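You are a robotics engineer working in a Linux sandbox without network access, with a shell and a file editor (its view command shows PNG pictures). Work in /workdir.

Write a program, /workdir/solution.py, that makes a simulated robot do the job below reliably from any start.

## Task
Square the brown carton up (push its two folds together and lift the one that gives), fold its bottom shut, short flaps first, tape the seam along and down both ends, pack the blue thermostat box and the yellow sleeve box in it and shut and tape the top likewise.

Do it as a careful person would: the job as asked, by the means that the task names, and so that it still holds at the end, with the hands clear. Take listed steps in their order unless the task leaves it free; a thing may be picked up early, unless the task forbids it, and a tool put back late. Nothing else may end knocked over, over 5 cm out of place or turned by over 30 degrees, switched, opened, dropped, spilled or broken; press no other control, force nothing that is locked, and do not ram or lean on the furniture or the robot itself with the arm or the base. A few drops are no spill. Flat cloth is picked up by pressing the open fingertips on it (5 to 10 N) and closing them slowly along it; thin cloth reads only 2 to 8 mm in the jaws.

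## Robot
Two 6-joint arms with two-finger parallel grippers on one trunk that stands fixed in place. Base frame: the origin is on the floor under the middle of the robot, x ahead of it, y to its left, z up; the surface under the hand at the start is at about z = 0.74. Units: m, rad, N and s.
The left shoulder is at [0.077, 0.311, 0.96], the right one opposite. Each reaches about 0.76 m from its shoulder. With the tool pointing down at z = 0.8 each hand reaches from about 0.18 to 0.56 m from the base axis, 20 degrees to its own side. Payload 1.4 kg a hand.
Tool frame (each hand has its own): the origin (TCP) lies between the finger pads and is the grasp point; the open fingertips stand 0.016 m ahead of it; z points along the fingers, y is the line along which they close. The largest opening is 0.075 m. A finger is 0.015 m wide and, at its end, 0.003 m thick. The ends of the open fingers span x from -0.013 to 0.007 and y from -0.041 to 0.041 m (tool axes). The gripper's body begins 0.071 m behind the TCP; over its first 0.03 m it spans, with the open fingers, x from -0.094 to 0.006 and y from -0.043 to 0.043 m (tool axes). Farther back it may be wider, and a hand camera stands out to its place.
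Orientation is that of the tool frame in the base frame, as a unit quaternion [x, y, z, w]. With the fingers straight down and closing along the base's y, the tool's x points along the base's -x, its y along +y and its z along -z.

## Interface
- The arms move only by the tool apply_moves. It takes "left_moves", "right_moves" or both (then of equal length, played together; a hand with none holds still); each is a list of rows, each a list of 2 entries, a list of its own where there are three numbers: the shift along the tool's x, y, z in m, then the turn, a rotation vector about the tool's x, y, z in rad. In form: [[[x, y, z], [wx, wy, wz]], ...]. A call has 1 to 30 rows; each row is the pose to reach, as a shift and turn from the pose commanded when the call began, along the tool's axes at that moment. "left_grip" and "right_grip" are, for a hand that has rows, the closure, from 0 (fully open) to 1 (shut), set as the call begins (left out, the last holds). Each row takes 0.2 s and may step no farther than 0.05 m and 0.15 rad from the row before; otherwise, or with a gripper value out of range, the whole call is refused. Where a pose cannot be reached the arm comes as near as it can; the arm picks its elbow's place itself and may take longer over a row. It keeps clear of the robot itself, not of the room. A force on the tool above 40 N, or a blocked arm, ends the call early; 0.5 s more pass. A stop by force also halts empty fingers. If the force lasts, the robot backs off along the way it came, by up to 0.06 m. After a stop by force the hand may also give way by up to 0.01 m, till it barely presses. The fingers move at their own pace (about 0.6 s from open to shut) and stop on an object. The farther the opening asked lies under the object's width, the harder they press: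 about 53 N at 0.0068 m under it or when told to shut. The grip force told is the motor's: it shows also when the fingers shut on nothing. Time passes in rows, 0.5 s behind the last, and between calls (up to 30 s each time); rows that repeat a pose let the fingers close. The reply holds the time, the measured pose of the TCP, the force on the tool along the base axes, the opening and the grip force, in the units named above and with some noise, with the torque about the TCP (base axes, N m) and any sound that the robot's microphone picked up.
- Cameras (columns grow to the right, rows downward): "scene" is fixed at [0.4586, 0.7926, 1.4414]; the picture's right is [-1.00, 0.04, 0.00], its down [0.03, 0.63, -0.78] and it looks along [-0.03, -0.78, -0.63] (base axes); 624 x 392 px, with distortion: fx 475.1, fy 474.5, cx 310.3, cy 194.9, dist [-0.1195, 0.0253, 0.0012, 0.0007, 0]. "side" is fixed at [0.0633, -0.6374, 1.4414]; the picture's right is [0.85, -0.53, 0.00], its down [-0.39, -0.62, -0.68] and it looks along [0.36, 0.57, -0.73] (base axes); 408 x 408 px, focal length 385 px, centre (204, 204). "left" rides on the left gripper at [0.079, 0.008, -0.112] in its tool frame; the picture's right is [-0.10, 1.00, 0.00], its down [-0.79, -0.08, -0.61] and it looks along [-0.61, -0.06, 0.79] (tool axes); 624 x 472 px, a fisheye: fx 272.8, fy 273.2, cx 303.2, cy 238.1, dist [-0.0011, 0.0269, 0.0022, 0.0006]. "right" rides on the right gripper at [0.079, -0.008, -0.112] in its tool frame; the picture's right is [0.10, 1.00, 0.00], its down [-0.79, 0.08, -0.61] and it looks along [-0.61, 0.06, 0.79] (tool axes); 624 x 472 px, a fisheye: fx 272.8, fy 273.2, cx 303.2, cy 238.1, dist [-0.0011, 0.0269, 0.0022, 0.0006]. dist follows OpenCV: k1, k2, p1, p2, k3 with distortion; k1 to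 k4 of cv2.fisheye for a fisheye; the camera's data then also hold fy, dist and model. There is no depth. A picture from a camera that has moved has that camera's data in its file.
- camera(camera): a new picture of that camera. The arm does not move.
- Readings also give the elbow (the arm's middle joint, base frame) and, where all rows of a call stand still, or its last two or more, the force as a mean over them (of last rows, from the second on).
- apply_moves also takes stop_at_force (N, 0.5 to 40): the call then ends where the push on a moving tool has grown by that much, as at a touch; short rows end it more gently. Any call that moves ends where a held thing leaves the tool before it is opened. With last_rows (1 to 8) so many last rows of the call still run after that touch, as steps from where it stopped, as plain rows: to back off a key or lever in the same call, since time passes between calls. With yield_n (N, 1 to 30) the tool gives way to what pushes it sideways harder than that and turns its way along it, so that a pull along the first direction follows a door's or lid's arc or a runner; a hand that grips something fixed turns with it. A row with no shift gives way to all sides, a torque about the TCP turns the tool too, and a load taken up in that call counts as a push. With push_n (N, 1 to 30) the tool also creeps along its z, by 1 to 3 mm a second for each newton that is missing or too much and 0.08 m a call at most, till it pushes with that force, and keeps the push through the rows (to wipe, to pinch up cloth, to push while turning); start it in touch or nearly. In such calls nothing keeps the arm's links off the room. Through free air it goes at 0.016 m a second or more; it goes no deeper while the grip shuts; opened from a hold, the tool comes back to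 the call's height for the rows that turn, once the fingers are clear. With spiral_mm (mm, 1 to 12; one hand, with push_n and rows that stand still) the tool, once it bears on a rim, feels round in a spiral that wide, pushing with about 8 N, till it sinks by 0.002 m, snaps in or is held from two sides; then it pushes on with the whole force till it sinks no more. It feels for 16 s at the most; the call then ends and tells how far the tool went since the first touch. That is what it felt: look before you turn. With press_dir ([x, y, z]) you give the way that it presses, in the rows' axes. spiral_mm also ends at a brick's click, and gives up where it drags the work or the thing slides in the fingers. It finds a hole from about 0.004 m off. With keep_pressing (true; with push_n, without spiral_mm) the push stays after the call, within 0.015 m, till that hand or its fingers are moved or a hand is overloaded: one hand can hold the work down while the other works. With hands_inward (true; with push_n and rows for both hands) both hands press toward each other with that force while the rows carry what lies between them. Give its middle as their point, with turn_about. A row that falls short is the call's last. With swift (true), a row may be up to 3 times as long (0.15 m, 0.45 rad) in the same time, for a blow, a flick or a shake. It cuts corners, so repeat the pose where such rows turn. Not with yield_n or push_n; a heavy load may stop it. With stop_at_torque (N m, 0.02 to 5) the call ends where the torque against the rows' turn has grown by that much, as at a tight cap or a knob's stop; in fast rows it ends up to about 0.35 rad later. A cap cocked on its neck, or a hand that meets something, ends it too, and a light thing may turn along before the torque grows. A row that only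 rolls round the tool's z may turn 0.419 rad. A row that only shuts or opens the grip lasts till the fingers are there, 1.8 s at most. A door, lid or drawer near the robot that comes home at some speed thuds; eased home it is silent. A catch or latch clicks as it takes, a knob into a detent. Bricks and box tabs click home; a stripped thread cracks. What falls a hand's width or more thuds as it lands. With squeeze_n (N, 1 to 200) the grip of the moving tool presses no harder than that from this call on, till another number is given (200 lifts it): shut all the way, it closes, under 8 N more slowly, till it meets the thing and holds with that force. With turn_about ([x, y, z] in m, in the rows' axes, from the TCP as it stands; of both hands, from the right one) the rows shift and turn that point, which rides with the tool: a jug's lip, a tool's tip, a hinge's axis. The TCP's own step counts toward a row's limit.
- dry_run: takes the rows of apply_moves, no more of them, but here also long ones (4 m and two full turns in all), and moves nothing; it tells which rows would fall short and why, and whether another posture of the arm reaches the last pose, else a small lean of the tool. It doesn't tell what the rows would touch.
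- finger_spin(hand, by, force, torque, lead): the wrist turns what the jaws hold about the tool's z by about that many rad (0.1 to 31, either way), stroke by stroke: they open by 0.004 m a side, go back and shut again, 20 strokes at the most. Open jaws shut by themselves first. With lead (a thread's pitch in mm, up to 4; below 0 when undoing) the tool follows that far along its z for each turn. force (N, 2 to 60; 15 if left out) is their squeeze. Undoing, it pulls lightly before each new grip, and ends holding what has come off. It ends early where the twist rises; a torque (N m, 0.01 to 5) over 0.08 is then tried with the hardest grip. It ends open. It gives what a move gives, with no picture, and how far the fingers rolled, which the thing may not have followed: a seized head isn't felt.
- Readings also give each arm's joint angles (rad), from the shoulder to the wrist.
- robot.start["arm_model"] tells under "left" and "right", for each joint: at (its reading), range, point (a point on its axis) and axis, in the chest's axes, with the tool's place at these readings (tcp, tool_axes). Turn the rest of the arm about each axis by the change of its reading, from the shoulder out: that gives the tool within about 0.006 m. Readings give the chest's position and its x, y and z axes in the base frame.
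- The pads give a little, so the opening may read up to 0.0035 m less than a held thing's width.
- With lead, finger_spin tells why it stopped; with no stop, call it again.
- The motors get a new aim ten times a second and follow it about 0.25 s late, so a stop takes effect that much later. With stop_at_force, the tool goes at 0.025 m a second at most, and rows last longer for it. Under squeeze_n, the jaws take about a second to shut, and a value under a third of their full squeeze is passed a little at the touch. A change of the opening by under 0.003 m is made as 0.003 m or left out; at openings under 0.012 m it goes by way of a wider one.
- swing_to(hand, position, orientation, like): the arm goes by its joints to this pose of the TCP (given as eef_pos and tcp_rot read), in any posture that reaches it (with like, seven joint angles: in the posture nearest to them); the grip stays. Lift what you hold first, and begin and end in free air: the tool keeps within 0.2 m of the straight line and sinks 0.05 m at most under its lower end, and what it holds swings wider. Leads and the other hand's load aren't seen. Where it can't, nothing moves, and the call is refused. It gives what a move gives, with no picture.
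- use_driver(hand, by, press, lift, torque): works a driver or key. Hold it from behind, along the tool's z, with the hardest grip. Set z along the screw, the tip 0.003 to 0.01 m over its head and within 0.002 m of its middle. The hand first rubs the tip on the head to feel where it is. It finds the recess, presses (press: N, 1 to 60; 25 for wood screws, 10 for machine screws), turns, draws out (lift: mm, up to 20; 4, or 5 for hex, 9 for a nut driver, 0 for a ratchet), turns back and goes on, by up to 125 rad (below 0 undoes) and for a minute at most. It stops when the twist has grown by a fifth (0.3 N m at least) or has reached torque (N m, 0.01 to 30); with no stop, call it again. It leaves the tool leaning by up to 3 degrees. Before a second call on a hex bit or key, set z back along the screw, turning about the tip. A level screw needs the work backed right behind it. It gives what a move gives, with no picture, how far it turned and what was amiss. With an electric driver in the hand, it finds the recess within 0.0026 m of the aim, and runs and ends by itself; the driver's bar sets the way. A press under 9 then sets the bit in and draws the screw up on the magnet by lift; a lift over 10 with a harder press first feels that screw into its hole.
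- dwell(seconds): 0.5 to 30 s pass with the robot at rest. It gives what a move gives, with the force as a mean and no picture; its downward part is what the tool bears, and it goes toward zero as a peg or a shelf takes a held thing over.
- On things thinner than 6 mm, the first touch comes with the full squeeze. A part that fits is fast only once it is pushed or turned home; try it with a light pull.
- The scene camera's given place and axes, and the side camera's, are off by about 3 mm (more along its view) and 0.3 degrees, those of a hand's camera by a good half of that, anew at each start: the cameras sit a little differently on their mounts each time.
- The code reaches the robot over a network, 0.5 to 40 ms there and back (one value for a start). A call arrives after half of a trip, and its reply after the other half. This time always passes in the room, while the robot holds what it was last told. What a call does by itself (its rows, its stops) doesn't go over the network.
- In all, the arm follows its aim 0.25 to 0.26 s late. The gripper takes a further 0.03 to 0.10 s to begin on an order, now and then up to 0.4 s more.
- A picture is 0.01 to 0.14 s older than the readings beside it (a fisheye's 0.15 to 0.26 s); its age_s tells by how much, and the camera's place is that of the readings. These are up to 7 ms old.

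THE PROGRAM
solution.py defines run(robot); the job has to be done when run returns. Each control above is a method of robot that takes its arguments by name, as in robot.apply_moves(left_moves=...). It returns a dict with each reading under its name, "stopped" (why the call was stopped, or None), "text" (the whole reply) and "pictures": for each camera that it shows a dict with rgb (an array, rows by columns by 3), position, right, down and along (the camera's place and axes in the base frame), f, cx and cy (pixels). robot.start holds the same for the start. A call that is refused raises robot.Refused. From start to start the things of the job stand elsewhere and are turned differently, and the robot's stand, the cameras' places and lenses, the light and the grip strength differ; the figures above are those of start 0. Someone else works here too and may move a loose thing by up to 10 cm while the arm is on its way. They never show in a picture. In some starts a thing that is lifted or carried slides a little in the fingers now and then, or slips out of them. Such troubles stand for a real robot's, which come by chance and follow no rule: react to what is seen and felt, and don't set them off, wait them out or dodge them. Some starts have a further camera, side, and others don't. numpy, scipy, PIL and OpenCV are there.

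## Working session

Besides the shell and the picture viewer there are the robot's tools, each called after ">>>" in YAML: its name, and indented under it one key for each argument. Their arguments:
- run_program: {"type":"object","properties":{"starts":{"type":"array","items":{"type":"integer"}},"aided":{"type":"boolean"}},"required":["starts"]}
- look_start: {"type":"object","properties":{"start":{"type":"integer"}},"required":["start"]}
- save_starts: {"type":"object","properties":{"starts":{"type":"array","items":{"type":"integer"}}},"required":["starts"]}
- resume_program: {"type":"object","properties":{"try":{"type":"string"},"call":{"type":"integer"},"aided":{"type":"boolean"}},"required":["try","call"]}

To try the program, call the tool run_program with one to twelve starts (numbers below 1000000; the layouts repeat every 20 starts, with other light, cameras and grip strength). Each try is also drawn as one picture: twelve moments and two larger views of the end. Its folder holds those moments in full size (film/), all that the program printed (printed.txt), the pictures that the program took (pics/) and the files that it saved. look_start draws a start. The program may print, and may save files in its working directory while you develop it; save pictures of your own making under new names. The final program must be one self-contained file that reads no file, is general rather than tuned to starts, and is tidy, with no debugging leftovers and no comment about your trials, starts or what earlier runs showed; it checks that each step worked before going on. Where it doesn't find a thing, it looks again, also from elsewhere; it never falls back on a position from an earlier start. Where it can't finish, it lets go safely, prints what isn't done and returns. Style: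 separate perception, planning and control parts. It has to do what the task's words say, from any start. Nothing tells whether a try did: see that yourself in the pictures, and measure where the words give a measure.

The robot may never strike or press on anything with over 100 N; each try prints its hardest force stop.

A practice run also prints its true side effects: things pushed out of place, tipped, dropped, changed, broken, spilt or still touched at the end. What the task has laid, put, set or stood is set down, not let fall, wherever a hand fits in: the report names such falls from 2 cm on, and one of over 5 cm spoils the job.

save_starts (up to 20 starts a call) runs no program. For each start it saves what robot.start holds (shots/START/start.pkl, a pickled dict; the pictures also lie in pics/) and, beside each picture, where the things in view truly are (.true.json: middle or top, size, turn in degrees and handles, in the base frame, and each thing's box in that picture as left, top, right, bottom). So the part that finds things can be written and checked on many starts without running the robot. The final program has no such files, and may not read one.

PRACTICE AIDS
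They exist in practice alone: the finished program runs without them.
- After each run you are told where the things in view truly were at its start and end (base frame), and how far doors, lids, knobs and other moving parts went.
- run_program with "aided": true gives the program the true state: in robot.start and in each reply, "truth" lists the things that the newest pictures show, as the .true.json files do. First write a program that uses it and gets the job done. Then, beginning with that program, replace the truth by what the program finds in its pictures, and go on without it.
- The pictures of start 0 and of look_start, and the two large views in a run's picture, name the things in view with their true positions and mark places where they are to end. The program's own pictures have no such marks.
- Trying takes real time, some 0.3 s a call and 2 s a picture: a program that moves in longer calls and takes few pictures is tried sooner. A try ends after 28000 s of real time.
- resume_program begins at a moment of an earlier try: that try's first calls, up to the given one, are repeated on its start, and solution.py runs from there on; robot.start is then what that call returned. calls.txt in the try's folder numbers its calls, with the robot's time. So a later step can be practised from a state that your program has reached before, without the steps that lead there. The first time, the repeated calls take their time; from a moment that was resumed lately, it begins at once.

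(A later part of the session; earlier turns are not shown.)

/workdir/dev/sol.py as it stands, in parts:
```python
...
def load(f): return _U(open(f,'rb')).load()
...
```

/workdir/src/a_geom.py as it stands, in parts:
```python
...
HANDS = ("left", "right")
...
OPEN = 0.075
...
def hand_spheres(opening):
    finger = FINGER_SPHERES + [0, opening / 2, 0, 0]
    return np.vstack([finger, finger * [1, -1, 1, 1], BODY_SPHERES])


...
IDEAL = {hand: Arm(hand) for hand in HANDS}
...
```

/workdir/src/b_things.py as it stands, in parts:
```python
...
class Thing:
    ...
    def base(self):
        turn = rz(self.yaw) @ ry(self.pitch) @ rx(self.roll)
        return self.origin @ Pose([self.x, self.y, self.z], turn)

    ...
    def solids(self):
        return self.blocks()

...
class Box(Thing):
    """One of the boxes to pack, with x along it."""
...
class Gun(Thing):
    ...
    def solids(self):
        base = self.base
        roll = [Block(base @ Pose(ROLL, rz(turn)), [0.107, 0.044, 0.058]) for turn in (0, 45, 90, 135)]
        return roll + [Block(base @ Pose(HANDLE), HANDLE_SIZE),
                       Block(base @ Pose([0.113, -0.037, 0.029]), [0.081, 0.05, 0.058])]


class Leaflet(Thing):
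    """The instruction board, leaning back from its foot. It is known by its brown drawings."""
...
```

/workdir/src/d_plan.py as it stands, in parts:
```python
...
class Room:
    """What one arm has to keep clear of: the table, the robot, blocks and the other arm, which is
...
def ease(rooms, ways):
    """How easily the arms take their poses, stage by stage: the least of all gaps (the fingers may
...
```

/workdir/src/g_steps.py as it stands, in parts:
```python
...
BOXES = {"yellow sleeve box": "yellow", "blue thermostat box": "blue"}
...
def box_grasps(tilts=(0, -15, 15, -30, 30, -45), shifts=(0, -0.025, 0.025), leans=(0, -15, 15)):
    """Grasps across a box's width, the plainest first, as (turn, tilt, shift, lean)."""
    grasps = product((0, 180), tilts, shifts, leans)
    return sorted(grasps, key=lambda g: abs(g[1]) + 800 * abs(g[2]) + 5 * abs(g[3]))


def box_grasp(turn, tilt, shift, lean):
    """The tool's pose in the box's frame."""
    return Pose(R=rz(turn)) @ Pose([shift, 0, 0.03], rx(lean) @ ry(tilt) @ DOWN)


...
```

```bash
cd /workdir && python3 -c "
import json; L=json.load(open('dev/layouts.json'))
for k in L: print(k, {n[:4]:[round(x,2) for x in v] for n,v in L[k].items()})
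"; grep -E "^choose|^==|^cal" /tmp/mock/4/log.txt | tail -22 | cut -c1-120; cat dev/sol.py
```

```text
0 {'cart': [0.39, -0.2, -0.57], 'leaf': [0.67, -0.2, -17.49], 'tape': [0.5, -0.58, 21.19], 'blue': [0.46, 0.1, -64.0], 'yell': [0.58, 0.27, 14.0]}
1 {'cart': [0.36, -0.25, -21.65], 'leaf': [0.62, -0.3, -5.0], 'tape': [0.44, -0.62, 0.99], 'blue': [0.28, 0.01, 9.0], 'yell': [0.54, 0.05, -23.0]}
2 {'cart': [0.47, -0.35, -3.7], 'leaf': [0.67, -0.32, -11.6], 'tape': [0.49, -0.67, 15.25], 'blue': [0.4, -0.07, 34.0], 'yell': [0.58, 0.02, 80.0]}
3 {'cart': [0.41, -0.35, 3.27], 'leaf': [0.69, -0.45, 1.2], 'tape': [0.51, -0.72, 0.14], 'blue': [0.56, -0.06, -14.0], 'yell': [0.39, -0.03, 112.0]}
4 {'cart': [0.32, -0.25, 5.88], 'leaf': [0.49, -0.12, 1.0], 'tape': [0.37, -0.59, -8.73], 'blue': [0.3, 0.03, -161.0], 'yell': [0.37, 0.17, 172.0]}
5 {'cart': [0.31, -0.33, 4.18], 'leaf': [0.56, -0.27, -6.9], 'tape': [0.37, -0.63, 21.0], 'blue': [0.45, -0.06, 109.0], 'yell': [0.44, 0.12, 3.0]}
6 {'cart': [0.45, -0.23, 0.0], 'leaf': [0.73, -0.25, -0.77], 'tape': [0.48, -0.59, 10.0], 'blue': [0.52, 0.01, -16.0], 'yell': [0.49, 0.18, 1.0]}
7 {'cart': [0.42, -0.31, 30.12], 'leaf': [0.75, -0.32, -0.78], 'tape': [0.53, -0.68, 30.0], 'blue': [0.63, -0.07, -34.0], 'yell': [0.44, -0.03, 6.0]}
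8 {'cart': [0.49, -0.34, 4.57], 'leaf': [0.74, -0.3, 1.25], 'tape': [0.53, -0.65, -11.0], 'blue': [0.46, -0.03, -123.0], 'yell': [0.64, -0.09, -179.0]}
9 {'cart': [0.44, -0.23, 0.71], 'leaf': [0.73, -0.25, -0.91], 'tape': [0.49, -0.59, 15.69], 'blue': [0.43, 0.01, -180.0], 'yell': [0.48, 0.17, 83.0]}
10 {'cart': [0.36, -0.26, 15.59], 'leaf': [0.61, -0.19, -3.0], 'tape': [0.39, -0.52, 19.0], 'blue': [0.45, 0.04, -178.0], 'yell': [0.39, 0.17, 54.0]}
11 {'cart': [0.45, -0.22, -10.89], 'leaf': [0.67, -0.25, 0.0], 'tape': [0.43, -0.59, 8.79], 'blue': [0.56, 0.05, -148.0], 'yell': [0.5, 0.22, 41.0]}
12 {'cart': [0.33, -0.3, -11.59], 'leaf': [0.51, -0.23, -15.0], 'tape': [0.45, -0.58, -5.0], 'blue': [0.28, 0.03, 143.0], 'yell': [0.5, 0.16, -85.0]}
13 {'cart': [0.32, -0.29, 25.52], 'leaf': [0.59, -0.22, -1.0], 'tape': [0.46, -0.63, 15.0], 'blue': [0.46, -0.01, -38.0], 'yell': [0.3, 0.14, -156.0]}
14 {'cart': [0.44, -0.33, -0.0], 'leaf': [0.73, -0.35, 1.42], 'tape': [0.49, -0.71, 15.8], 'blue': [0.47, -0.08, -20.0], 'yell': [0.52, 0.08, -88.0]}
15 {'cart': [0.47, -0.32, 0.89], 'leaf': [0.62, -0.26, -4.0], 'tape': [0.46, -0.59, -2.49], 'blue': [0.51, -0.06, 163.0], 'yell': [0.42, 0.09, -17.0]}
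16 {'cart': [0.38, -0.32, -31.22], 'leaf': [0.67, -0.24, -8.14], 'tape': [0.47, -0.69, -5.9], 'blue': [0.39, -0.02, 124.0], 'yell': [0.61, 0.04, -168.0]}
17 {'cart': [0.45, -0.33, 0.0], 'leaf': [0.73, -0.35, -1.53], 'tape': [0.49, -0.69, 10.4], 'blue': [0.61, -0.12, -86.0], 'yell': [0.48, 0.12, -111.0]}
18 {'cart': [0.3, -0.23, 0.0], 'leaf': [0.57, -0.25, 0.0], 'tape': [0.34, -0.59, 3.74], 'blue': [0.45, 0.05, -2.0], 'yell': [0.31, 0.18, -102.0]}
19 {'cart': [0.4, -0.23, 3.05], 'leaf': [0.68, -0.11, -9.46], 'tape': [0.52, -0.57, 17.81], 'blue': [0.41, 0.1, -89.0], 'yell': [0.52, 0.21, -124.0]}
== step 9 tape_seam at call 68 t=181 real=5
choose turn the tape gun (0.36, -0.58, 35) 0.037
== step 10 turn_over at call 103 t=296 real=9
choose roll the carton over (10, 4) 0.015
choose roll the carton over (52, 0) 0.029
choose roll the carton over (10, 4) 0.015
choose roll the carton over (52, 0) 0.029
== step 11 stand_upright at call 113 t=329 real=10
choose roll the carton over (52, 0) 0.017
choose roll the carton over (52, 0) 0.031
choose roll the carton over (52, 0) 0.017
choose roll the carton over (52, 0) 0.031
== step 12 pack at call 122 t=355 real=10
choose take the yellow sleeve box (180, 0, 0, 0) 0.015
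choose take the blue thermostat box (180, 0, 0, 0) 0.038
== step 13 fold_flaps at call 139 t=405 real=12
choose fold the short flaps (96, 12) 0.013
choose fold the short flaps (96, 12) 0.013
choose fold the near flap (25, 0) 0.008
choose fold the near flap (25, 0) 0.008
choose fold the far flap (45, 22) 0.006
choose fold the far flap (45, 22) 0.006
# loads the built solution for offline use:  exec(open('/workdir/dev/sol.py').read())
import os,pickle,glob,json,time
os.makedirs('/tmp/w',exist_ok=True); os.chdir('/tmp/w')
exec(compile(open('/workdir/solution.py').read(),'/workdir/solution.py','exec'))
_s=open('/workdir/dev/lib.py').read(); exec(_s[_s.index('def rq('):])
def log(*a): print(*a)
def load(f): return _U(open(f,'rb')).load()
def load_fit(run,n):
    d=load(f'/workdir/runs/{run}/fit{n}.pkl'); P=[]
    for m in d['pics']:
        k=m['data'].get('call',0); C=[int(l.split()[0]) for l in open(f'/workdir/runs/{run}/calls.txt') if l.strip().endswith('camera')]; F=sorted(glob.glob(f'/workdir/runs/{run}/pics/*.png'),key=lambda x:int(x.split('/')[-1].split('_')[0]))
        f=F[len(F)-(len(C)-C.index(k))]; assert f.endswith(m['name']+'.png'),(f,k)
        p=Picture(m['name'],dict(m['data'],rgb=cv2.imread(f)[:,:,::-1]),m['camera'],m['doubt'],m['spheres']); p.screens=m['screens']; p.usable=np.unpackbits(m['usable'])[:p.usable.size].reshape(p.usable.shape).astype(np.float32); P.append(p)
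    d['P']=P; return d
def show_fits(items,cols=3,scale=.8,only=None):
    ims=[]
    for run,n in items:
        d=load_fit(run,n)
        ims+=[label(draw(p,d['thing'].blocks(),c,scale,mask=False),f"{run[:3]}/{run.split('start')[1]} fit{n} {p.name}") for p,c in zip(d['P'],d['cameras']) if not only or p.name in only]
    sheet(ims,cols)

def why(rooms, ways):
    B=[]
    for h,way in ways.items():
        r=rooms[h]; q=np.array([r.arm.joints(p) for p in way]); M=np.minimum(q-JOINT_LOW,JOINT_HIGH-q); i,j=np.unravel_index(M.argmin(),M.shape)
        C,R=r.arm.spheres(q,r.tool_spheres); B.append((C,R)); o=f'{h}: margin {M.min():.2f} (pose {i} joint {j})'
        G={'shelf':SHELF.distance(C)-R,'table':C[...,2]-TABLE+.025-R}
        Ci,Ri=r.true_and_reckoned(q)[1]; G['mastI']=MAST_ZONE.distance(Ci)-Ri; G['shelfI']=SHELF.distance(Ci)-Ri
        if r.blocks: G['blocks']=np.min([b.distance(C) for b in r.blocks],axis=0)-R
        for n,g in G.items(): i,j=np.unravel_index(g.argmin(),g.shape); o+=f' {n} {g.min():.3f} (p{i} s{j})'
        print(o)
    if len(B)==2:
        (a,ra),(b,rb)=B; d=np.linalg.norm(a[:,:,None]-b[:,None],axis=-1)-ra[:,None]-rb; print('arms %.3f'%d.min(),np.unravel_index(d.argmin(),d.shape))

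def tape_why(cell,carton):
    held = Gun(origin=Pose()).at(WORKING_GRASP.inv())
    rooms = {"left": cell.room("left", ["carton"], 0.0, alone=True), "right": cell.room("right", ["carton"], 0.022, held, alone=True)}
    first = roller_way(carton, held, [WAITING, ONTO_FIRST_END[0], FIRST_HALF[-2]])
    last = roller_way(carton, held, [*SECOND_HALF[:2], SECOND_HALF[4], SECOND_HALF[-1], *CUTTING, *LEAVING])
    left = [holding(carton, 0.075)] + [holding(carton, 0)] * 2 + [keeping(carton, 0)] * len(last)
    why(rooms, {"left": left, "right": first + last})
    q={h:np.array([rooms[h].arm.joints(p) for p in w]) for h,w in {"left": left, "right": first + last}.items()}
    print('  between',rooms['left'].gap_to(q['left'],rooms['right'],q['right']))
```

>>> run_program:
  starts: [0,4,7,12]
  aided: true

```text
start 0: the program ran to its end; ended at 115 s after 66 calls; force stops 0; side effects: pk thermostats was dropped, not set down; blue thermostat box was let fall 6 cm into its place; picture: runs/065_start0/film.png
truly, at the start (base frame, m): brown carton middle [0.388, -0.127, 0.742], turned -91.0 degrees; blue thermostat box middle [0.464, 0.097, 0.76], turned -64.0 degrees; brown carton inside top [0.344, -0.127, 0.818], turned -91.0 degrees; yellow sleeve box middle [0.576, 0.274, 0.76], turned 14.0 degrees; brown carton left bottom flap middle [0.304, -0.096, 0.748], turned to 0.0 degrees (shut 90.0, open 0.0); brown carton front bottom flap middle [0.3, -0.126, 0.742], turned to 0.0 degrees (shut 90.0, open 0.0); brown carton left wall middle [0.389, -0.097, 0.748], turned to 2.0 degrees (shut 90.0, open 0.0); brown carton left top flap middle [0.474, -0.098, 0.748], turned to 0.0 degrees (shut 90.0, open 0.0); brown carton back bottom flap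 middle [0.298, -0.276, 0.751], turned to 0.0 degrees (shut 90.0, open 0.0); brown carton front top flap middle [0.477, -0.128, 0.742], turned to 0.0 degrees (shut 90.0, open 0.0); brown carton back wall middle [0.387, -0.277, 0.751], turned to 178.0 degrees (shut 90.0, open 0.0); brown carton right wall middle [0.387, -0.308, 0.744], turned to 2.0 degrees (shut 90.0, open 0.0); brown carton back top flap middle [0.476, -0.278, 0.751], turned to 0.0 degrees (shut 90.0, open 0.0)
truly, at the end (base frame, m): brown carton middle [0.388, -0.127, 0.742], turned -91.0 degrees; blue thermostat box middle [0.487, 0.155, 0.76], turned -29.0 degrees; brown carton inside top [0.344, -0.127, 0.818], turned -91.0 degrees; yellow sleeve box middle [0.336, 0.206, 0.76], turned 0.0 degrees; red tape gun middle [0.499, -0.582, 0.769], turned 24.0 degrees; brown carton left top flap middle [0.474, -0.098, 0.748], turned to 0.0 degrees (shut 90.0, open 0.0); brown carton right wall middle [0.387, -0.308, 0.744], turned to 2.0 degrees (shut 90.0, open 0.0); brown carton right bottom flap middle [0.302, -0.306, 0.744], turned to -0.0 degrees (shut 90.0, open 0.0); brown carton left wall middle [0.389, -0.097, 0.748], turned to 2.0 degrees (shut 90.0, open 0.0); brown carton right top flap middle [0.471, -0.308, 0.744], turned to -0.0 degrees (shut 90.0, open 0.0); brown carton front top flap middle [0.477, -0.128, 0.742], turned to 0.0 degrees (shut 90.0, open 0.0); brown carton back wall middle [0.387, -0.277, 0.751], turned to 178.0 degrees (shut 90.0, open 0.0); brown carton back bottom flap middle [0.298, -0.276, 0.751], turned to 0.0 degrees (shut 90.0, open 0.0); brown carton back top flap middle [0.476, -0.278, 0.751], turned to 0.0 degrees (shut 90.0, open 0.0); brown carton left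 bottom flap middle [0.304, -0.096, 0.748], turned to 0.0 degrees (shut 90.0, open 0.0); brown carton front bottom flap middle [0.3, -0.126, 0.742], turned to 0.0 degrees (shut 90.0, open 0.0)
truly, parts that move: brown carton left bottom flap turns from 90 (shut) to 0 (open) degrees: 0 at the start, 0 to 0 on the way, 0 at the end; brown carton front bottom flap turns from 90 (shut) to 0 (open) degrees: 0 at the start, 0 to 0 on the way, 0 at the end; brown carton left wall turns from 90 (shut) to 0 (open) degrees: 2 at the start, 2 to 2 on the way, 2 at the end; brown carton left top flap turns from 90 (shut) to 0 (open) degrees: 0 at the start, 0 to 0 on the way, 0 at the end; brown carton back bottom flap turns from 90 (shut) to 0 (open) degrees: 0 at the start, 0 to 0 on the way, 0 at the end; brown carton front top flap turns from 90 (shut) to 0 (open) degrees: 0 at the start, 0 to 0 on the way, 0 at the end; brown carton back wall turns from 90 (shut) to 0 (open) degrees: 178 at the start, 178 to 178 on the way, 178 at the end; brown carton right wall turns from 90 (shut) to 0 (open) degrees: 2 at the start, 2 to 2 on the way, 2 at the end
failed in clear_the_table Stopped('a move stopped: stopped in row 8 (left hand): the held thing left the tool; the commanded p

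start 4: the program ran to its end; ended at 294 s after 185 calls; force stops 0; side effects: carton left bottom is still touched; carton right bottom is still touched; picture: runs/065_start4/film.png
truly, at the start (base frame, m): brown carton middle [0.314, -0.172, 0.742], turned -84.0 degrees; blue thermostat box middle [0.305, 0.028, 0.76], turned -161.0 degrees; brown carton inside top [0.27, -0.177, 0.818], turned -84.0 degrees; yellow sleeve box middle [0.371, 0.174, 0.76], turned 172.0 degrees; brown carton back wall middle [0.33, -0.321, 0.751], turned to 178.0 degrees (shut 90.0, open 0.0); brown carton left wall middle [0.311, -0.142, 0.748], turned to 2.0 degrees (shut 90.0, open 0.0); brown carton front top flap middle [0.403, -0.163, 0.742], turned to 0.0 degrees (shut 90.0, open 0.0); brown carton left top flap middle [0.396, -0.133, 0.748], turned to 0.0 degrees (shut 90.0, open 0.0); brown carton back top flap middle [0.418, -0.312, 0.751], turned to 0.0 degrees (shut 90.0, open 0.0); brown carton right wall middle [0.333, -0.351, 0.744], turned to 2.0 degrees (shut 90.0, open 0.0); brown carton right top flap middle [0.417, -0.342, 0.744], turned to -0.0 degrees (shut 90.0, open 0.0); brown carton front bottom flap middle [0.226, -0.181, 0.742], turned to 0.0 degrees (shut 90.0, open 0.0); brown carton left bottom flap middle [0.227, -0.151, 0.748], turned to 0.0 degrees (shut 90.0, open 0.0); brown carton back bottom flap middle [0.241, -0.33, 0.751], turned to 0.0 degrees (shut 90.0, open 0.0); brown carton right bottom flap middle [0.248, -0.36, 0.744], turned to -0.0 degrees (shut 90.0, open 0.0); leaflet middle [0.586, -0.114, 0.873], turned -89.0 degrees
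truly, at the end (base frame, m): brown carton middle [0.268, -0.076, 0.866], turned -83.0 degrees; blue thermostat box middle [0.501, 0.205, 0.76], turned -180.0 degrees; brown carton inside top [0.344, -0.067, 0.911], turned -83.0 degrees; yellow sleeve box middle [0.335, 0.204, 0.76], turned -180.0 degrees; brown carton left bottom flap middle [0.334, -0.002, 0.908], turned to 98.1 degrees (shut 90.0, open 0.0); brown carton back bottom flap middle [0.423, -0.064, 0.955], turned to -4.0 degrees (shut 90.0, open 0.0); brown carton back wall middle [0.421, -0.064, 0.866], turned to 92.6 degrees (shut 90.0, open 0.0); brown carton right bottom flap middle [0.354, -0.139, 0.907], turned to 99.0 degrees (shut 90.0, open 0.0); brown carton front bottom flap middle [0.267, -0.076, 0.955], turned to -1.4 degrees (shut 90.0, open 0.0); brown carton left wall middle [0.331, 0.036, 0.866], turned to 87.4 degrees (shut 90.0, open 0.0); brown carton right wall middle [0.357, -0.176, 0.866], turned to 87.4 degrees (shut 90.0, open 0.0); brown carton back top flap middle [0.42, -0.064, 0.778], turned to 1.6 degrees (shut 90.0, open 0.0); brown carton left top flap middle [0.331, 0.036, 0.782], turned to -0.7 degrees (shut 90.0, open 0.0); brown carton front top flap middle [0.268, -0.076, 0.778], turned to 1.2 degrees (shut 90.0, open 0.0); brown carton right top flap middle [0.357, -0.176, 0.782], turned to 0.9 degrees (shut 90.0, open 0.0); leaflet middle [0.614, -0.111, 0.873], turned -87.0 degrees
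truly, parts that move: brown carton back wall turns from 90 (shut) to 0 (open) degrees: 178 at the start, 46.7 to 178 on the way, 92.6 at the end; brown carton left wall turns from 90 (shut) to 0 (open) degrees: 2 at the start, 2 to 133.3 on the way, 87.4 at the end; brown carton front top flap turns from 90 (shut) to 0 (open) degrees: 0 at the start, -0.1 to 4.6 on the way, 1.2 at the end; brown carton left top flap turns from 90 (shut) to 0 (open) degrees: 0 at the start, -0.8 to 0.6 on the way, -0.7 at the end; brown carton back top flap turns from 90 (shut) to 0 (open) degrees: 0 at the start, 0 to 2.5 on the way, 1.6 at the end; brown carton right wall turns from 90 (shut) to 0 (open) degrees: 2 at the start, 2 to 133.3 on the way, 87.4 at the end; brown carton right top flap turns from 90 (shut) to 0 (open) degrees: -0 at the start, -0 to 1.9 on the way, 0.9 at the end; brown carton front bottom flap turns from 90 (shut) to 0 (open) degrees: 0 at the start, -1.5 to 0.6 on the way, -1.4 at the end
failed in fold_flaps Trouble('the carton does not stay in its place')

start 7: the program ran to its end; ended at 100 s after 60 calls; force stops 0; side effects: none; picture: runs/065_start7/film.png
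truly, at the start (base frame, m): brown carton middle [0.381, -0.248, 0.742], turned -60.0 degrees; blue thermostat box middle [0.63, -0.067, 0.76], turned -34.0 degrees; brown carton inside top [0.342, -0.271, 0.818], turned -60.0 degrees; yellow sleeve box middle [0.441, -0.027, 0.76], turned 6.0 degrees; brown carton back bottom flap middle [0.379, -0.423, 0.751], turned to 0.0 degrees (shut 90.0, open 0.0); brown carton front bottom flap middle [0.304, -0.293, 0.742], turned to 0.0 degrees (shut 90.0, open 0.0); brown carton left bottom flap middle [0.292, -0.265, 0.748], turned to 0.0 degrees (shut 90.0, open 0.0); brown carton back wall middle [0.456, -0.378, 0.751], turned to 178.0 degrees (shut 90.0, open 0.0); brown carton left wall middle [0.365, -0.222, 0.748], turned to 2.0 degrees (shut 90.0, open 0.0); brown carton back top flap middle [0.533, -0.334, 0.751], turned to 0.0 degrees (shut 90.0, open 0.0); brown carton front top flap middle [0.457, -0.204, 0.742], turned to 0.0 degrees (shut 90.0, open 0.0); brown carton left top flap middle [0.439, -0.18, 0.748], turned to 0.0 degrees (shut 90.0, open 0.0); red tape gun middle [0.529, -0.684, 0.769], turned 30.0 degrees
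truly, at the end (base frame, m): brown carton middle [0.381, -0.248, 0.742], turned -60.0 degrees; blue thermostat box middle [0.631, -0.063, 0.76], turned -34.0 degrees; brown carton inside top [0.342, -0.271, 0.818], turned -60.0 degrees; yellow sleeve box middle [0.499, 0.202, 0.76], turned 0.0 degrees; brown carton left top flap middle [0.439, -0.18, 0.748], turned to 0.0 degrees (shut 90.0, open 0.0); brown carton front top flap middle [0.457, -0.204, 0.742], turned to 0.0 degrees (shut 90.0, open 0.0); brown carton back top flap middle [0.533, -0.334, 0.751], turned to 0.0 degrees (shut 90.0, open 0.0); leaflet middle [0.832, -0.306, 0.873], turned -89.0 degrees; brown carton left wall middle [0.365, -0.222, 0.748], turned to 2.0 degrees (shut 90.0, open 0.0); brown carton right top flap middle [0.544, -0.362, 0.744], turned to -0.0 degrees (shut 90.0, open 0.0); brown carton back wall middle [0.456, -0.378, 0.751], turned to 178.0 degrees (shut 90.0, open 0.0); brown carton left bottom flap middle [0.292, -0.265, 0.748], turned to 0.0 degrees (shut 90.0, open 0.0); brown carton front bottom flap middle [0.304, -0.293, 0.742], turned to 0.0 degrees (shut 90.0, open 0.0); brown carton back bottom flap middle [0.379, -0.423, 0.751], turned to 0.0 degrees (shut 90.0, open 0.0)
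truly, parts that move: brown carton back bottom flap turns from 90 (shut) to 0 (open) degrees: 0 at the start, 0 to 0 on the way, 0 at the end; brown carton front bottom flap turns from 90 (shut) to 0 (open) degrees: 0 at the start, 0 to 0 on the way, 0 at the end; brown carton left bottom flap turns from 90 (shut) to 0 (open) degrees: 0 at the start, 0 to 0 on the way, 0 at the end; brown carton back wall turns from 90 (shut) to 0 (open) degrees: 178 at the start, 178 to 178 on the way, 178 at the end; brown carton left wall turns from 90 (shut) to 0 (open) degrees: 2 at the start, 2 to 2 on the way, 2 at the end; brown carton back top flap turns from 90 (shut) to 0 (open) degrees: 0 at the start, 0 to 0 on the way, 0 at the end; brown carton front top flap turns from 90 (shut) to 0 (open) degrees: 0 at the start, 0 to 0 on the way, 0 at the end; brown carton left top flap turns from 90 (shut) to 0 (open) degrees: 0 at the start, 0 to 0 on the way, 0 at the end
failed in clear_the_table Stopped('a move stopped: stopped in row 5 (right hand): the held thing left the tool; the commanded

start 12: the program ran to its end; ended at 290 s after 189 calls; force stops 0; side effects: carton left bottom is still touched; carton right bottom is still touched; picture: runs/065_start12/film.png
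truly, at the start (base frame, m): brown carton middle [0.345, -0.226, 0.742], turned -102.0 degrees; blue thermostat box middle [0.278, 0.025, 0.76], turned 143.0 degrees; brown carton inside top [0.301, -0.217, 0.818], turned -102.0 degrees; yellow sleeve box middle [0.502, 0.158, 0.76], turned -85.0 degrees; brown carton front bottom flap middle [0.258, -0.208, 0.742], turned to 0.0 degrees (shut 90.0, open 0.0); brown carton left bottom flap middle [0.268, -0.179, 0.748], turned to 0.0 degrees (shut 90.0, open 0.0); brown carton left wall middle [0.351, -0.196, 0.748], turned to 2.0 degrees (shut 90.0, open 0.0); brown carton back bottom flap middle [0.228, -0.355, 0.751], turned to 0.0 degrees (shut 90.0, open 0.0); brown carton back wall middle [0.315, -0.373, 0.751], turned to 178.0 degrees (shut 90.0, open 0.0); brown carton right bottom flap middle [0.226, -0.385, 0.744], turned to -0.0 degrees (shut 90.0, open 0.0); brown carton right wall middle [0.309, -0.402, 0.744], turned to 2.0 degrees (shut 90.0, open 0.0); brown carton front top flap middle [0.432, -0.244, 0.742], turned to 0.0 degrees (shut 90.0, open 0.0); brown carton left top flap middle [0.434, -0.213, 0.748], turned to 0.0 degrees (shut 90.0, open 0.0); brown carton back top flap middle [0.402, -0.391, 0.751], turned to 0.0 degrees (shut 90.0, open 0.0); leaflet middle [0.602, -0.258, 0.873], turned -105.0 degrees; red tape gun middle [0.454, -0.584, 0.769], turned -5.0 degrees
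truly, at the end (base frame, m): brown carton middle [0.282, -0.078, 0.866], turned -80.0 degrees; blue thermostat box middle [0.337, 0.204, 0.76], turned 180.0 degrees; brown carton inside top [0.358, -0.064, 0.911], turned -80.0 degrees; yellow sleeve box middle [0.5, 0.205, 0.76], turned 0.0 degrees; brown carton left bottom flap middle [0.345, 0.001, 0.907], turned to 99.9 degrees (shut 90.0, open 0.0); brown carton back bottom flap middle [0.436, -0.056, 0.955], turned to -1.8 degrees (shut 90.0, open 0.0); brown carton back wall middle [0.435, -0.057, 0.866], turned to 92.6 degrees (shut 90.0, open 0.0); brown carton right bottom flap middle [0.372, -0.136, 0.904], turned to 104.1 degrees (shut 90.0, open 0.0); brown carton left wall middle [0.339, 0.038, 0.866], turned to 87.4 degrees (shut 90.0, open 0.0); brown carton front bottom flap middle [0.281, -0.078, 0.955], turned to -1.4 degrees (shut 90.0, open 0.0); brown carton right wall middle [0.378, -0.172, 0.866], turned to 87.4 degrees (shut 90.0, open 0.0); brown carton back top flap middle [0.433, -0.057, 0.778], turned to 1.9 degrees (shut 90.0, open 0.0); brown carton left top flap middle [0.339, 0.038, 0.782], turned to -0.1 degrees (shut 90.0, open 0.0); brown carton front top flap middle [0.283, -0.077, 0.778], turned to 1.1 degrees (shut 90.0, open 0.0); brown carton right top flap middle [0.377, -0.172, 0.782], turned to 1.0 degrees (shut 90.0, open 0.0); leaflet middle [0.602, -0.259, 0.873], turned -105.0 degrees
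truly, parts that move: brown carton front bottom flap turns from 90 (shut) to 0 (open) degrees: 0 at the start, -1.5 to 0.9 on the way, -1.4 at the end; brown carton left bottom flap turns from 90 (shut) to 0 (open) degrees: 0 at the start, 0 to 99.9 on the way, 99.9 at the end; brown carton left wall turns from 90 (shut) to 0 (open) degrees: 2 at the start, 2 to 132.4 on the way, 87.4 at the end; brown carton back bottom flap turns from 90 (shut) to 0 (open) degrees: 0 at the start, -34.5 to 11 on the way, -1.8 at the end; brown carton back wall turns from 90 (shut) to 0 (open) degrees: 178 at the start, 47.6 to 178 on the way, 92.6 at the end; brown carton right bottom flap turns from 90 (shut) to 0 (open) degrees: -0 at the start, -0 to 104.1 on the way, 104.1 at the end; brown carton right wall turns from 90 (shut) to 0 (open) degrees: 2 at the start, 2 to 132.4 on the way, 87.4 at the end; brown carton front top flap turns from 90 (shut) to 0 (open) degrees: 0 at the start, 0 to 4.7 on the way, 1.1 at the end
failed in fold_flaps Trouble('the carton does not stay in its place')
```

```bash
cd /workdir; for s in 0 7; do echo "--- $s"; W=210 dev/lg 065_start$s 3 | tail -14; done
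```

```text
--- 0
 [52] t=97 l [0.333 0.206 0.778] e[-3.  1. -1.] 0.3d F[ 0. -0.  2.] w0.053
 [53] t=98 l [0.333 0.206 0.777] e[-3.  1. -1.] 0.2d F[ 2. -1. -2.] w0.075
 [54] t=100 l [0.328 0.206 0.855] e[ 1.  1. -2.] 0.2d F[-0.  0. -3.] w0.075
# [56] fit11 yellow q=1.00 sc23/23 le63/63 x=0.333 y=0.206 yaw=-0 sd2.3 err [-3. -0.  0.] yaw -0.3 tilt 0
choose move the blue thermostat box (0, 0, 0, 0) 0.015
choose move the blue thermostat box (0, 0, 0, 0) 0.015
 [57] t=104 l [0.463 0.098 0.841] e[1. 2. 1.] 0.6d F[-7.  4. -0.] w0.075
# [59] fit12 blue t q=0.99 sc19/20 le66/66 x=0.462 y=0.096 yaw=-64 sd2.4 err [-2. -1.  0.] yaw -0.2 tilt 0
 [60] t=106 l [0.463 0.096 0.773] e[1. 0. 3.] 0.5d F[-2.  1.  2.] w0.075
 [61] t=110 l [0.462 0.096 0.772] e[0. 0. 1.] 0.3d F[2. 0. 0.] w0.053
 [62] t=111 l [0.462 0.098 0.837] e[ 1.  1. -5.] 0.2d F[ 1. -0. -5.] w0.053
 [63] t=115 l [0.496 0.196 0.834] e[-3. -9.  2.] 6.2d F[-10.   3.  -0.] w0.022
   TEXT ['stopped in row 8 (left hand): the held thing left the tool; the commanded pose is now the measured one']
!! Stopped('a move stopped: stopped in row 8 (left hand): the held thing left the tool; the commanded pose is now the measured one') 
--- 7
 [45] t=82 l [0.5   0.204 0.829] e[-2.  0. -3.] 0.3d F[ 7. -2. -2.] w0.053
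# [46] fit9 yellow q=0.96 le53/55 x=0.007 y=-0.000 z=0.036 yaw=180 pitch=-12 sd1.1 err [ 2.  1. -2.] yaw 0.3 tilt 3
 [47] t=84 l [0.5   0.204 0.779] e[-1. -0.  0.] 0.4d F[-6.  2.  1.] w0.053
 [48] t=86 l [0.5   0.205 0.78 ] e[-1. -0.  0.] 0.4d F[0. 0. 1.] w0.075
 [49] t=88 l [0.495 0.205 0.856] e[ 1.  0. -2.] 0.2d F[-2.  0. -2.] w0.075
# [51] fit10 yellow q=1.00 sc4/4 le63/63 x=0.500 y=0.203 yaw=-0 sd2.5 err [1. 1. 0.] yaw -0.4 tilt 0
choose move the blue thermostat box (0, -30, 0, 15) 0.015
 [52] t=94 r [ 0.614 -0.064  0.835] e[-0.  1.  0.] 0.7d F[-4. -1.  0.] w0.075
# [54] fit11 blue t q=1.00 sc6/6 ri68/68 x=0.630 y=-0.068 yaw=-34 sd2.3 err [-0. -1.  0.] yaw -0.1 tilt 0
 [55] t=96 r [ 0.628 -0.066  0.772] e[-1.  1.  1.] 0.2d F[ 4.  2. -0.] w0.075
 [56] t=99 r [ 0.628 -0.067  0.77 ] e[-2.  0.  0.] 0.3d F[-7. -4. -0.] w0.059
 [57] t=100 r [ 0.631 -0.067  0.816] e[ -4.  -1. -30.] 0.8d F[3. 2. 1.] w0.042
   TEXT ['stopped in row 5 (right hand): the held thing left the tool; the commanded pose is now the measured one']
!! Stopped('a move stopped: stopped in row 5 (right hand): the held thing left the tool; the commanded pose is now the measured one') 
```

```bash
cd /workdir && for s in 4 12; do echo "--- $s"; W=230 dev/lg 065_start$s 8 | tail -17; done
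```

```text
--- 4
 [161] t=261 l [0.322 0.104 0.97 ] e[-1.  0.  1.] 0.8d F[-4. -1. -1.] w0.075
# [164] fit30 carton q=0.92 le69/76 sc46/48 si42/46 x=0.343 y=-0.068 yaw=7 wall=88 sway=-0 near=-1 left=90 far=-5 right=90 sd2.5  n[-1  2 -1] f[-1  1  0] l[0 2 0] r[-1  2 -1] | lbf=98 lw=87 rbf=99
choose fold the near flap (15, 0) 0.019
 [165] t=268 l [0.251 0.066 0.982] e[ 1.  0. -1.] 0.5d F[ 3. -0.  0.] w0.075
 [166] t=269 l [0.251 0.066 0.982] e[ 1.  0. -1.] 0.5d F[ 3. -1.  0.] w0.075
# [168] fit31 carton q=0.82 sc46/48 le57/78 x=0.341 y=-0.069 yaw=6 wall=86 sway=-0 near=-1 left=90 far=-3 right=90 sd4.3  n[-4  4 -1] f[-3 -2  0] l[-1  1  0] r[-5  1 -1] | lbf=98 lw=87 rbf=99
 [169] t=276 l [0.322 0.104 0.97 ] e[-1.  1.  1.] 0.8d F[-3.  0. -1.] w0.075
 [170] t=277 l [0.322 0.104 0.97 ] e[-1.  1.  1.] 0.8d F[-4. -1. -1.] w0.075
# [173] fit32 carton q=0.93 le69/75 sc46/48 si42/46 x=0.344 y=-0.068 yaw=7 wall=88 sway=-0 near=-1 left=90 far=-5 right=90 sd2.5  n[-1  2 -1] f[-1  1  0] l[0 2 0] r[-1  2 -1] | lbf=98 lw=87 rbf=99
choose fold the near flap (15, 0) 0.019
 [174] t=284 l [0.251 0.066 0.982] e[ 2.  1. -1.] 0.5d F[ 1. -1. -3.] w0.075
 [175] t=285 l [0.252 0.066 0.982] e[ 1.  1. -1.] 0.5d F[ 1. -1. -1.] w0.075
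# [177] fit33 carton q=0.88 sc46/48 le77/92 x=0.342 y=-0.070 yaw=6 wall=87 sway=-0 near=-1 left=90 far=-3 right=90 sd4.3  n[-3  2 -1] f[-2 -2  0] l[-1  0 -1] r[-4  0 -1] | lbf=98 lw=87 rbf=99
 [178] t=292 l [0.324 0.104 0.969] e[ 0.  0. -0.] 0.7d F[-2. -0. -1.] w0.075
 [179] t=293 l [0.323 0.104 0.969] e[ 0.  0. -0.] 0.7d F[-4.  0. -1.] w0.075
# [182] fit34 carton q=0.92 le70/77 sc46/48 si42/46 x=0.343 y=-0.068 yaw=7 wall=88 sway=0 near=-1 left=90 far=-5 right=90 sd2.5  n[-1  2  0] f[-1  1 -1] l[ 0  2 -1] r[-1  2  0] | lbf=98 lw=87 rbf=99
!! Trouble('the carton does not stay in its place') 
--- 12
 [165] t=254 l [0.322 0.106 0.973] e[-0.  0.  0.] 0.5d F[-4. -0. -1.] w0.075
# [168] fit32 carton q=0.90 le71/83 sc29/29 si42/45 x=0.355 y=-0.067 yaw=10 wall=87 sway=1 near=-1 left=90 far=-1 right=90 sd2.6  n[-3  2  0] f[-3  0 -1] l[-2  0 -1] r[-4  0 -1] | lbf=100 lw=87 rbf=104
choose fold the near flap (20, 0) 0.017
 [169] t=261 l [0.255 0.064 0.984] e[-1.  1. -1.] 0.9d F[ 4. -1.  2.] w0.075
 [170] t=263 l [0.255 0.062 0.986] e[-1.  1. -2.] 0.6d F[ 3. -1.  2.] w0.075
# [172] fit33 carton q=0.91 sc29/29 le68/78 x=0.354 y=-0.068 yaw=9 wall=88 sway=0 near=-1 left=90 far=-1 right=90 sd4.1  n[-4  0  0] f[-4 -1 -1] l[-2 -1 -1] r[-6 -2 -1] | lbf=100 lw=87 rbf=104
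 [173] t=270 l [0.314 0.101 0.976] e[-0.  0. -0.] 0.8d F[-5. -1. -1.] w0.075
 [174] t=272 l [0.323 0.106 0.974] e[-0.  0.  1.] 0.7d F[-3. -1. -0.] w0.075
# [177] fit34 carton q=0.91 le69/80 sc29/29 si42/45 x=0.355 y=-0.066 yaw=10 wall=87 sway=1 near=-1 left=90 far=-1 right=90 sd2.6  n[-3  2  0] f[-3  0 -1] l[-2  1 -1] r[-4  0 -1] | lbf=100 lw=87 rbf=104
choose fold the near flap (20, 0) 0.017
 [178] t=279 l [0.257 0.064 0.985] e[ 0.  0. -0.] 0.5d F[ 1. -2.  0.] w0.075
 [179] t=281 l [0.256 0.061 0.988] e[ 1. -0. -1.] 0.6d F[ 3. -0.  1.] w0.075
# [181] fit35 carton q=0.92 sc29/29 le68/76 x=0.355 y=-0.068 yaw=10 wall=88 sway=0 near=-1 left=90 far=-1 right=90 sd4.1  n[-3  0  0] f[-4 -1 -1] l[-2 -1 -1] r[-5 -1 -1] | lbf=100 lw=87 rbf=104
 [182] t=288 l [0.314 0.099 0.977] e[-0. -2.  0.] 0.8d F[-5.  0. -1.] w0.075
 [183] t=289 l [0.322 0.104 0.972] e[-1. -2. -0.] 0.8d F[-5. -1. -2.] w0.075
# [186] fit36 carton q=0.90 le67/80 sc29/29 si42/45 x=0.355 y=-0.066 yaw=10 wall=87 sway=1 near=-1 left=90 far=-1 right=90 sd2.6  n[-3  2  0] f[-3  0 -1] l[-2  1 -1] r[-4  0 -1] | lbf=100 lw=87 rbf=104
!! Trouble('the carton does not stay in its place') 
```

```bash
cd /workdir && W=175 dev/lg 065_start4 4 '^T|^#|!!|TEXT|==|choose|tip plan|lean' | head -42; python3 - <<'E'
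import pickle,glob,os
os.chdir('/workdir'); exec(open('dev/sol.py').read())
for i in range(1,37):
    f=f'/workdir/runs/065_start4/fit{i}.pkl'
    if os.path.exists(f):
        t=load(f)['truth'].get('leaflet'); print(i,t and t['centre'][0],end='; ')
E
```

```text
== step 4 slide_into_place at call 65 t=111 real=133
choose slide the carton (-60, 60, 0.07) 0.033
choose slide the carton (30, 75, 0) 0.026
# [70] fit14 carton q=0.91 sc36/41 le67/78 ri69/70 x=0.318 y=-0.245 yaw=5 sd2.2  n[-3  1  0] f[-5  1  0] l[-3  1  0] r[-5  1  0] | 
choose slide the carton (-60, 60, 0.07) 0.033
choose slide the carton (30, 75, 0) 0.025
choose slide the carton (-60, 60, 0.07) 0.033
choose slide the carton (30, 75, 0) 0.025
# [76] fit15 carton q=0.91 sc39/44 le66/77 ri72/73 x=0.339 y=-0.165 yaw=2 sd2.1  n[-3  2  0] f[-3  1  0] l[-3  2  0] r[-3  2  0] | 
choose slide the carton (-60, 60, 0.03) 0.037
choose slide the carton (30, 75, 0) 0.036
# [81] fit16 carton q=0.90 sc35/39 le66/74 ri68/75 x=0.339 y=-0.165 yaw=2 sd2.4  n[-2  2  0] f[-3  1  0] l[-2  2  0] r[-3  2  0] | 
choose slide the carton (-60, 60, 0.03) 0.037
choose slide the carton (30, 75, 0) 0.036
choose slide the carton (-60, 60, 0.03) 0.037
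choose slide the carton (30, 75, 0) 0.036
# [87] fit17 carton q=0.93 sc37/42 le66/74 ri73/74 x=0.340 y=-0.157 yaw=0 sd2.3  n[-2  2  0] f[-3  2  0] l[-1  2  0] r[-2  2  0] | 
== step 5 square_up at call 87 t=137 real=169
# [92] fit18 carton q=0.98 sc21/21 le64/65 ri70/72 x=0.338 y=-0.157 yaw=0 sd2.1  n[-4  2  0] f[-5  2  0] l[-3  2  0] r[-5  2  0] | 
T [97] half [0.34, -0.083, 0.743] -90.0 1 lw=37 rw=37
# [100] fit19 carton q=0.82 sc15/15 le59/73 ri67/83 x=0.339 y=-0.145 yaw=-0 wall=38 sd2.4  n[-1 -3 -1] f[-2 -1  2] l[ 0 -2 -1] r[-2 -2  1] | lw=37
T [103] far [0.341, -0.096, 0.749] -90.0 4 lw=133 rw=133
# [108] fit20 carton q=0.93 sc32/32 le76/86 ri74/78 x=0.339 y=-0.126 yaw=-1 wall=64 sd1.9  n[-1  1  0] f[-2  2  1] l[-1  1  1] r[-2  2  0] | lw=63
== step 6 stand_bottom_up at call 108 t=166 real=212
choose stand the carton up  0.005
tip plan ((0.345, -0.08, 9), (55, 45, 0, -1))
# [111] fit21 carton q=0.94 sc49/55 ri88/90 x=0.338 y=-0.129 yaw=-1 wall=63 sd3.1  n[-3 -1  0] f[-4 -1  0] l[-1 -2  0] r[-5 -1  0] | lw=63
T [117] stood [0.273, -0.063, 0.867] -81.0 90 bbf=7 lw=79 rw=79
choose square the carton (-80, 35) 0.04
# [121] fit22 carton q=0.83 sc46/46 le98/119 ri77/102 x=0.348 y=-0.063 yaw=9 wall=78 sway=0 near=-0 left=-1 far=5 right=0 sd2.1  n[-2  4 -1] f[-1  0 -2] l[-1  2 -2] r[-3  2 -1
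choose square the carton (-80, 35) 0.041
T [123] pushed 96 [0.275, -0.1, 0.867] -81.0 90 bbf=7 lw=94 rw=94
# [127] fit23 carton q=0.84 sc47/47 le90/113 ri91/112 x=0.348 y=-0.081 yaw=9 wall=92 sway=0 near=-0 left=-1 far=6 right=0 sd1.9  n[-2  4 -1] f[-1  0 -2] l[-1  3 -1] r[-3  3 -2
T [130] free [0.272, -0.098, 0.866] -78.0 90 lw=89 rw=89
== step 7 crease_short_flaps at call 130 t=196 real=263
choose crease the short flaps  0.029
# [135] fit24 carton q=0.89 sc37/37 le91/108 ri95/106 x=0.348 y=-0.082 yaw=11 wall=89 sway=0 near=1 left=-1 far=-2 right=-1 sd1.8  n[1 2 0] f[ 1  1 -1] l[ 1  1 -1] r[ 0  1 -1]
choose crease the short flaps  0.026
# [140] fit25 carton q=0.86 sc46/46 le83/102 ri94/110 x=0.348 y=-0.084 yaw=11 wall=87 sway=1 near=-2 left=54 far=-3 right=51 sd1.9  n[0 2 0] f[ 0  0 -1] l[ 1  1 -1] r[-1  1 -1
== step 8 fold_flaps at call 140 t=214 real=284
choose fold the short flaps (90, 12) 0.018
# [145] fit26 carton q=0.68 sc51/51 le113/173 ri86/142 x=0.346 y=-0.084 yaw=11 wall=87 sway=1 near=-1 left=53 far=-4 right=51 sd1.9  n[-1  2  0] f[-1  0 -1] l[-1  1 -1] r[-2  
1 0.586; 2 None; 3 None; 4 0.586; 5 0.586; 6 0.586; 7 0.586; 8 0.586; 9 0.586; 10 0.586; 11 0.586; 12 0.586; 13 0.586; 14 0.586; 15 0.586; 16 0.586; 17 0.586; 18 None; 19 0.586; 20 0.586; 21 0.586; 22 0.614; 23 0.614; 24 0.614; 25 0.614; 26 0.614; 27 0.614; 28 0.614; 29 0.614; 30 0.614; 31 0.614; 32 0.614; 33 0.614; 34 0.614; 
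```

View /workdir/runs/065_start4/film.png

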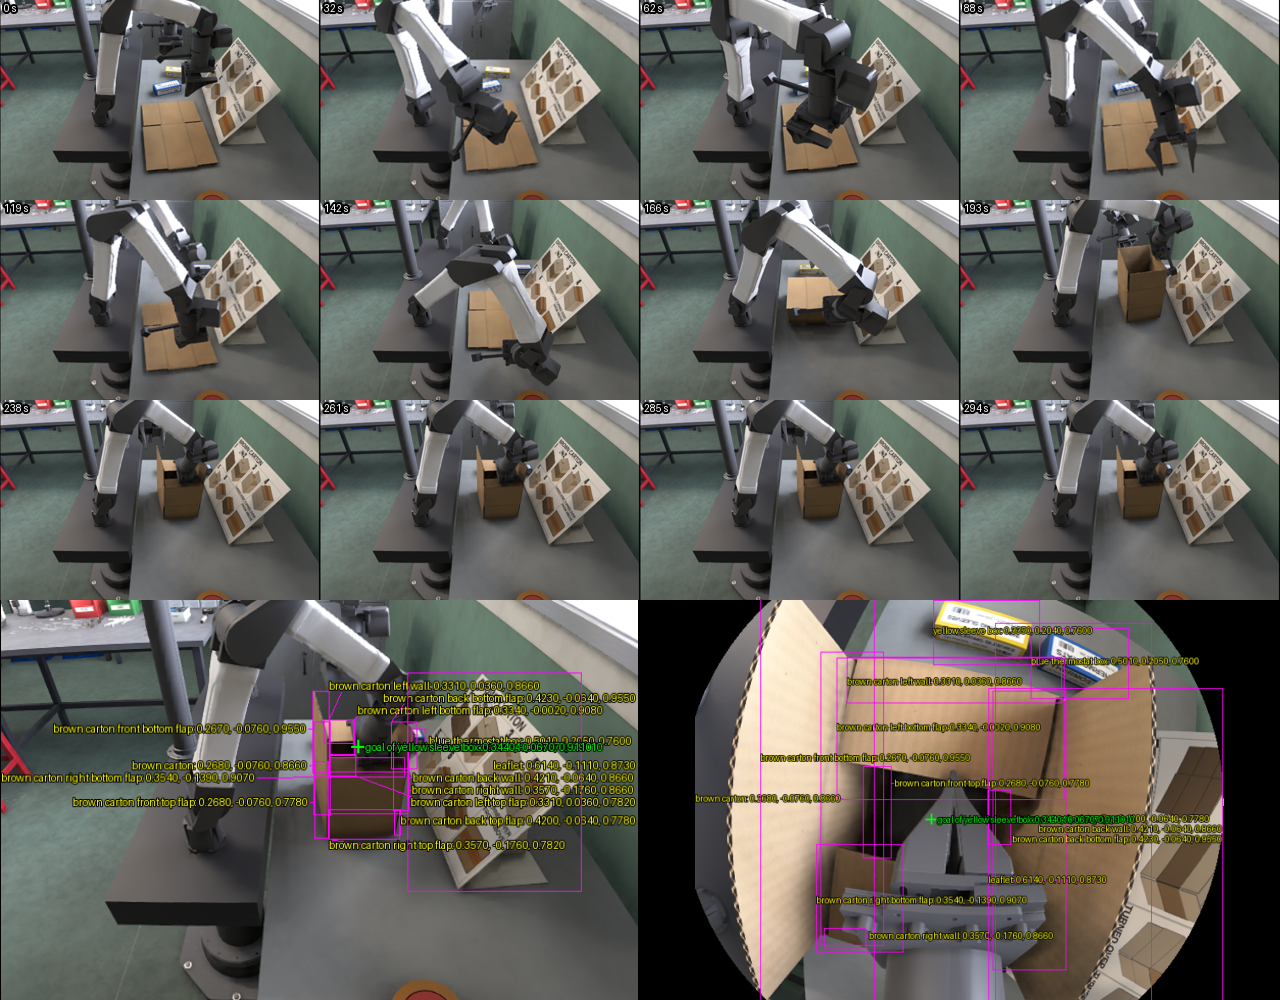

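```bash
cd /workdir; dev/sp <<'E'
L=json.load(open('/workdir/dev/layouts.json'))
for k in L:
  for n in BOXES:
    x,y,yaw=L[k][n]
    if x<.55: continue
    box=Box(name=n,colour='blue',x=x,y=y,yaw=yaw); lf=Leaflet(x=L[k]['leaflet'][0],y=L[k]['leaflet'][1],yaw=L[k]['leaflet'][2]); o=f'{k} {n[:4]} {x:.2f} {y:.2f} {yaw:.0f}'
    for h in HANDS:
      rooms={h:Room(IDEAL[h],hand_spheres(OPEN),lf.solids())}
      for shifts in ((0,-.025,.025),(-.045,.045)):
        b=max((ease(rooms,{h:[box.base@box_grasp(*g)]}),g[:3]) for g in box_grasps((0,-15,15,-30,30,-45,45,-55),shifts,(0,)))
        o+=f' | {h[0]} {b[0]:.3f} {b[1]}'
    print(o)
E
```

```text
0 yell 0.58 0.27 14 | l 0.042 (0, -45, 0.025) | l 0.042 (0, -45, 0.045) | r -0.004 (0, 15, 0.025) | r -0.004 (0, 15, 0.045)
2 yell 0.58 0.02 80 | l -0.004 (180, 45, 0.025) | l -0.004 (180, 45, -0.045) | r 0.042 (0, -45, -0.025) | r 0.042 (0, -45, -0.045)
3 blue 0.56 -0.06 -14 | l 0.042 (0, -45, 0) | l 0.042 (0, -45, -0.045) | r 0.042 (0, -45, 0.025) | r 0.042 (0, -45, 0.045)
7 blue 0.63 -0.07 -34 | l 0.037 (0, -55, 0) | l 0.042 (0, -45, -0.045) | r 0.030 (0, -55, -0.025) | r 0.036 (0, -55, -0.045)
8 yell 0.64 -0.09 -179 | l -0.004 (180, 15, 0.025) | l 0.010 (180, -55, -0.045) | r 0.042 (180, -45, -0.025) | r 0.042 (180, -45, -0.045)
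11 blue 0.56 0.05 -148 | l 0.042 (180, -45, 0.025) | l 0.042 (180, -45, -0.045) | r 0.042 (180, -45, 0.025) | r 0.042 (180, -45, -0.045)
16 yell 0.61 0.04 -168 | l 0.042 (180, -45, 0) | l 0.042 (180, -45, -0.045) | r 0.042 (180, -45, -0.025) | r 0.042 (180, -45, -0.045)
17 blue 0.61 -0.12 -86 | l -0.004 (180, 45, 0.025) | l -0.004 (180, 45, 0.045) | r -0.004 (180, 45, 0.025) | r -0.004 (180, 45, 0.045)
```

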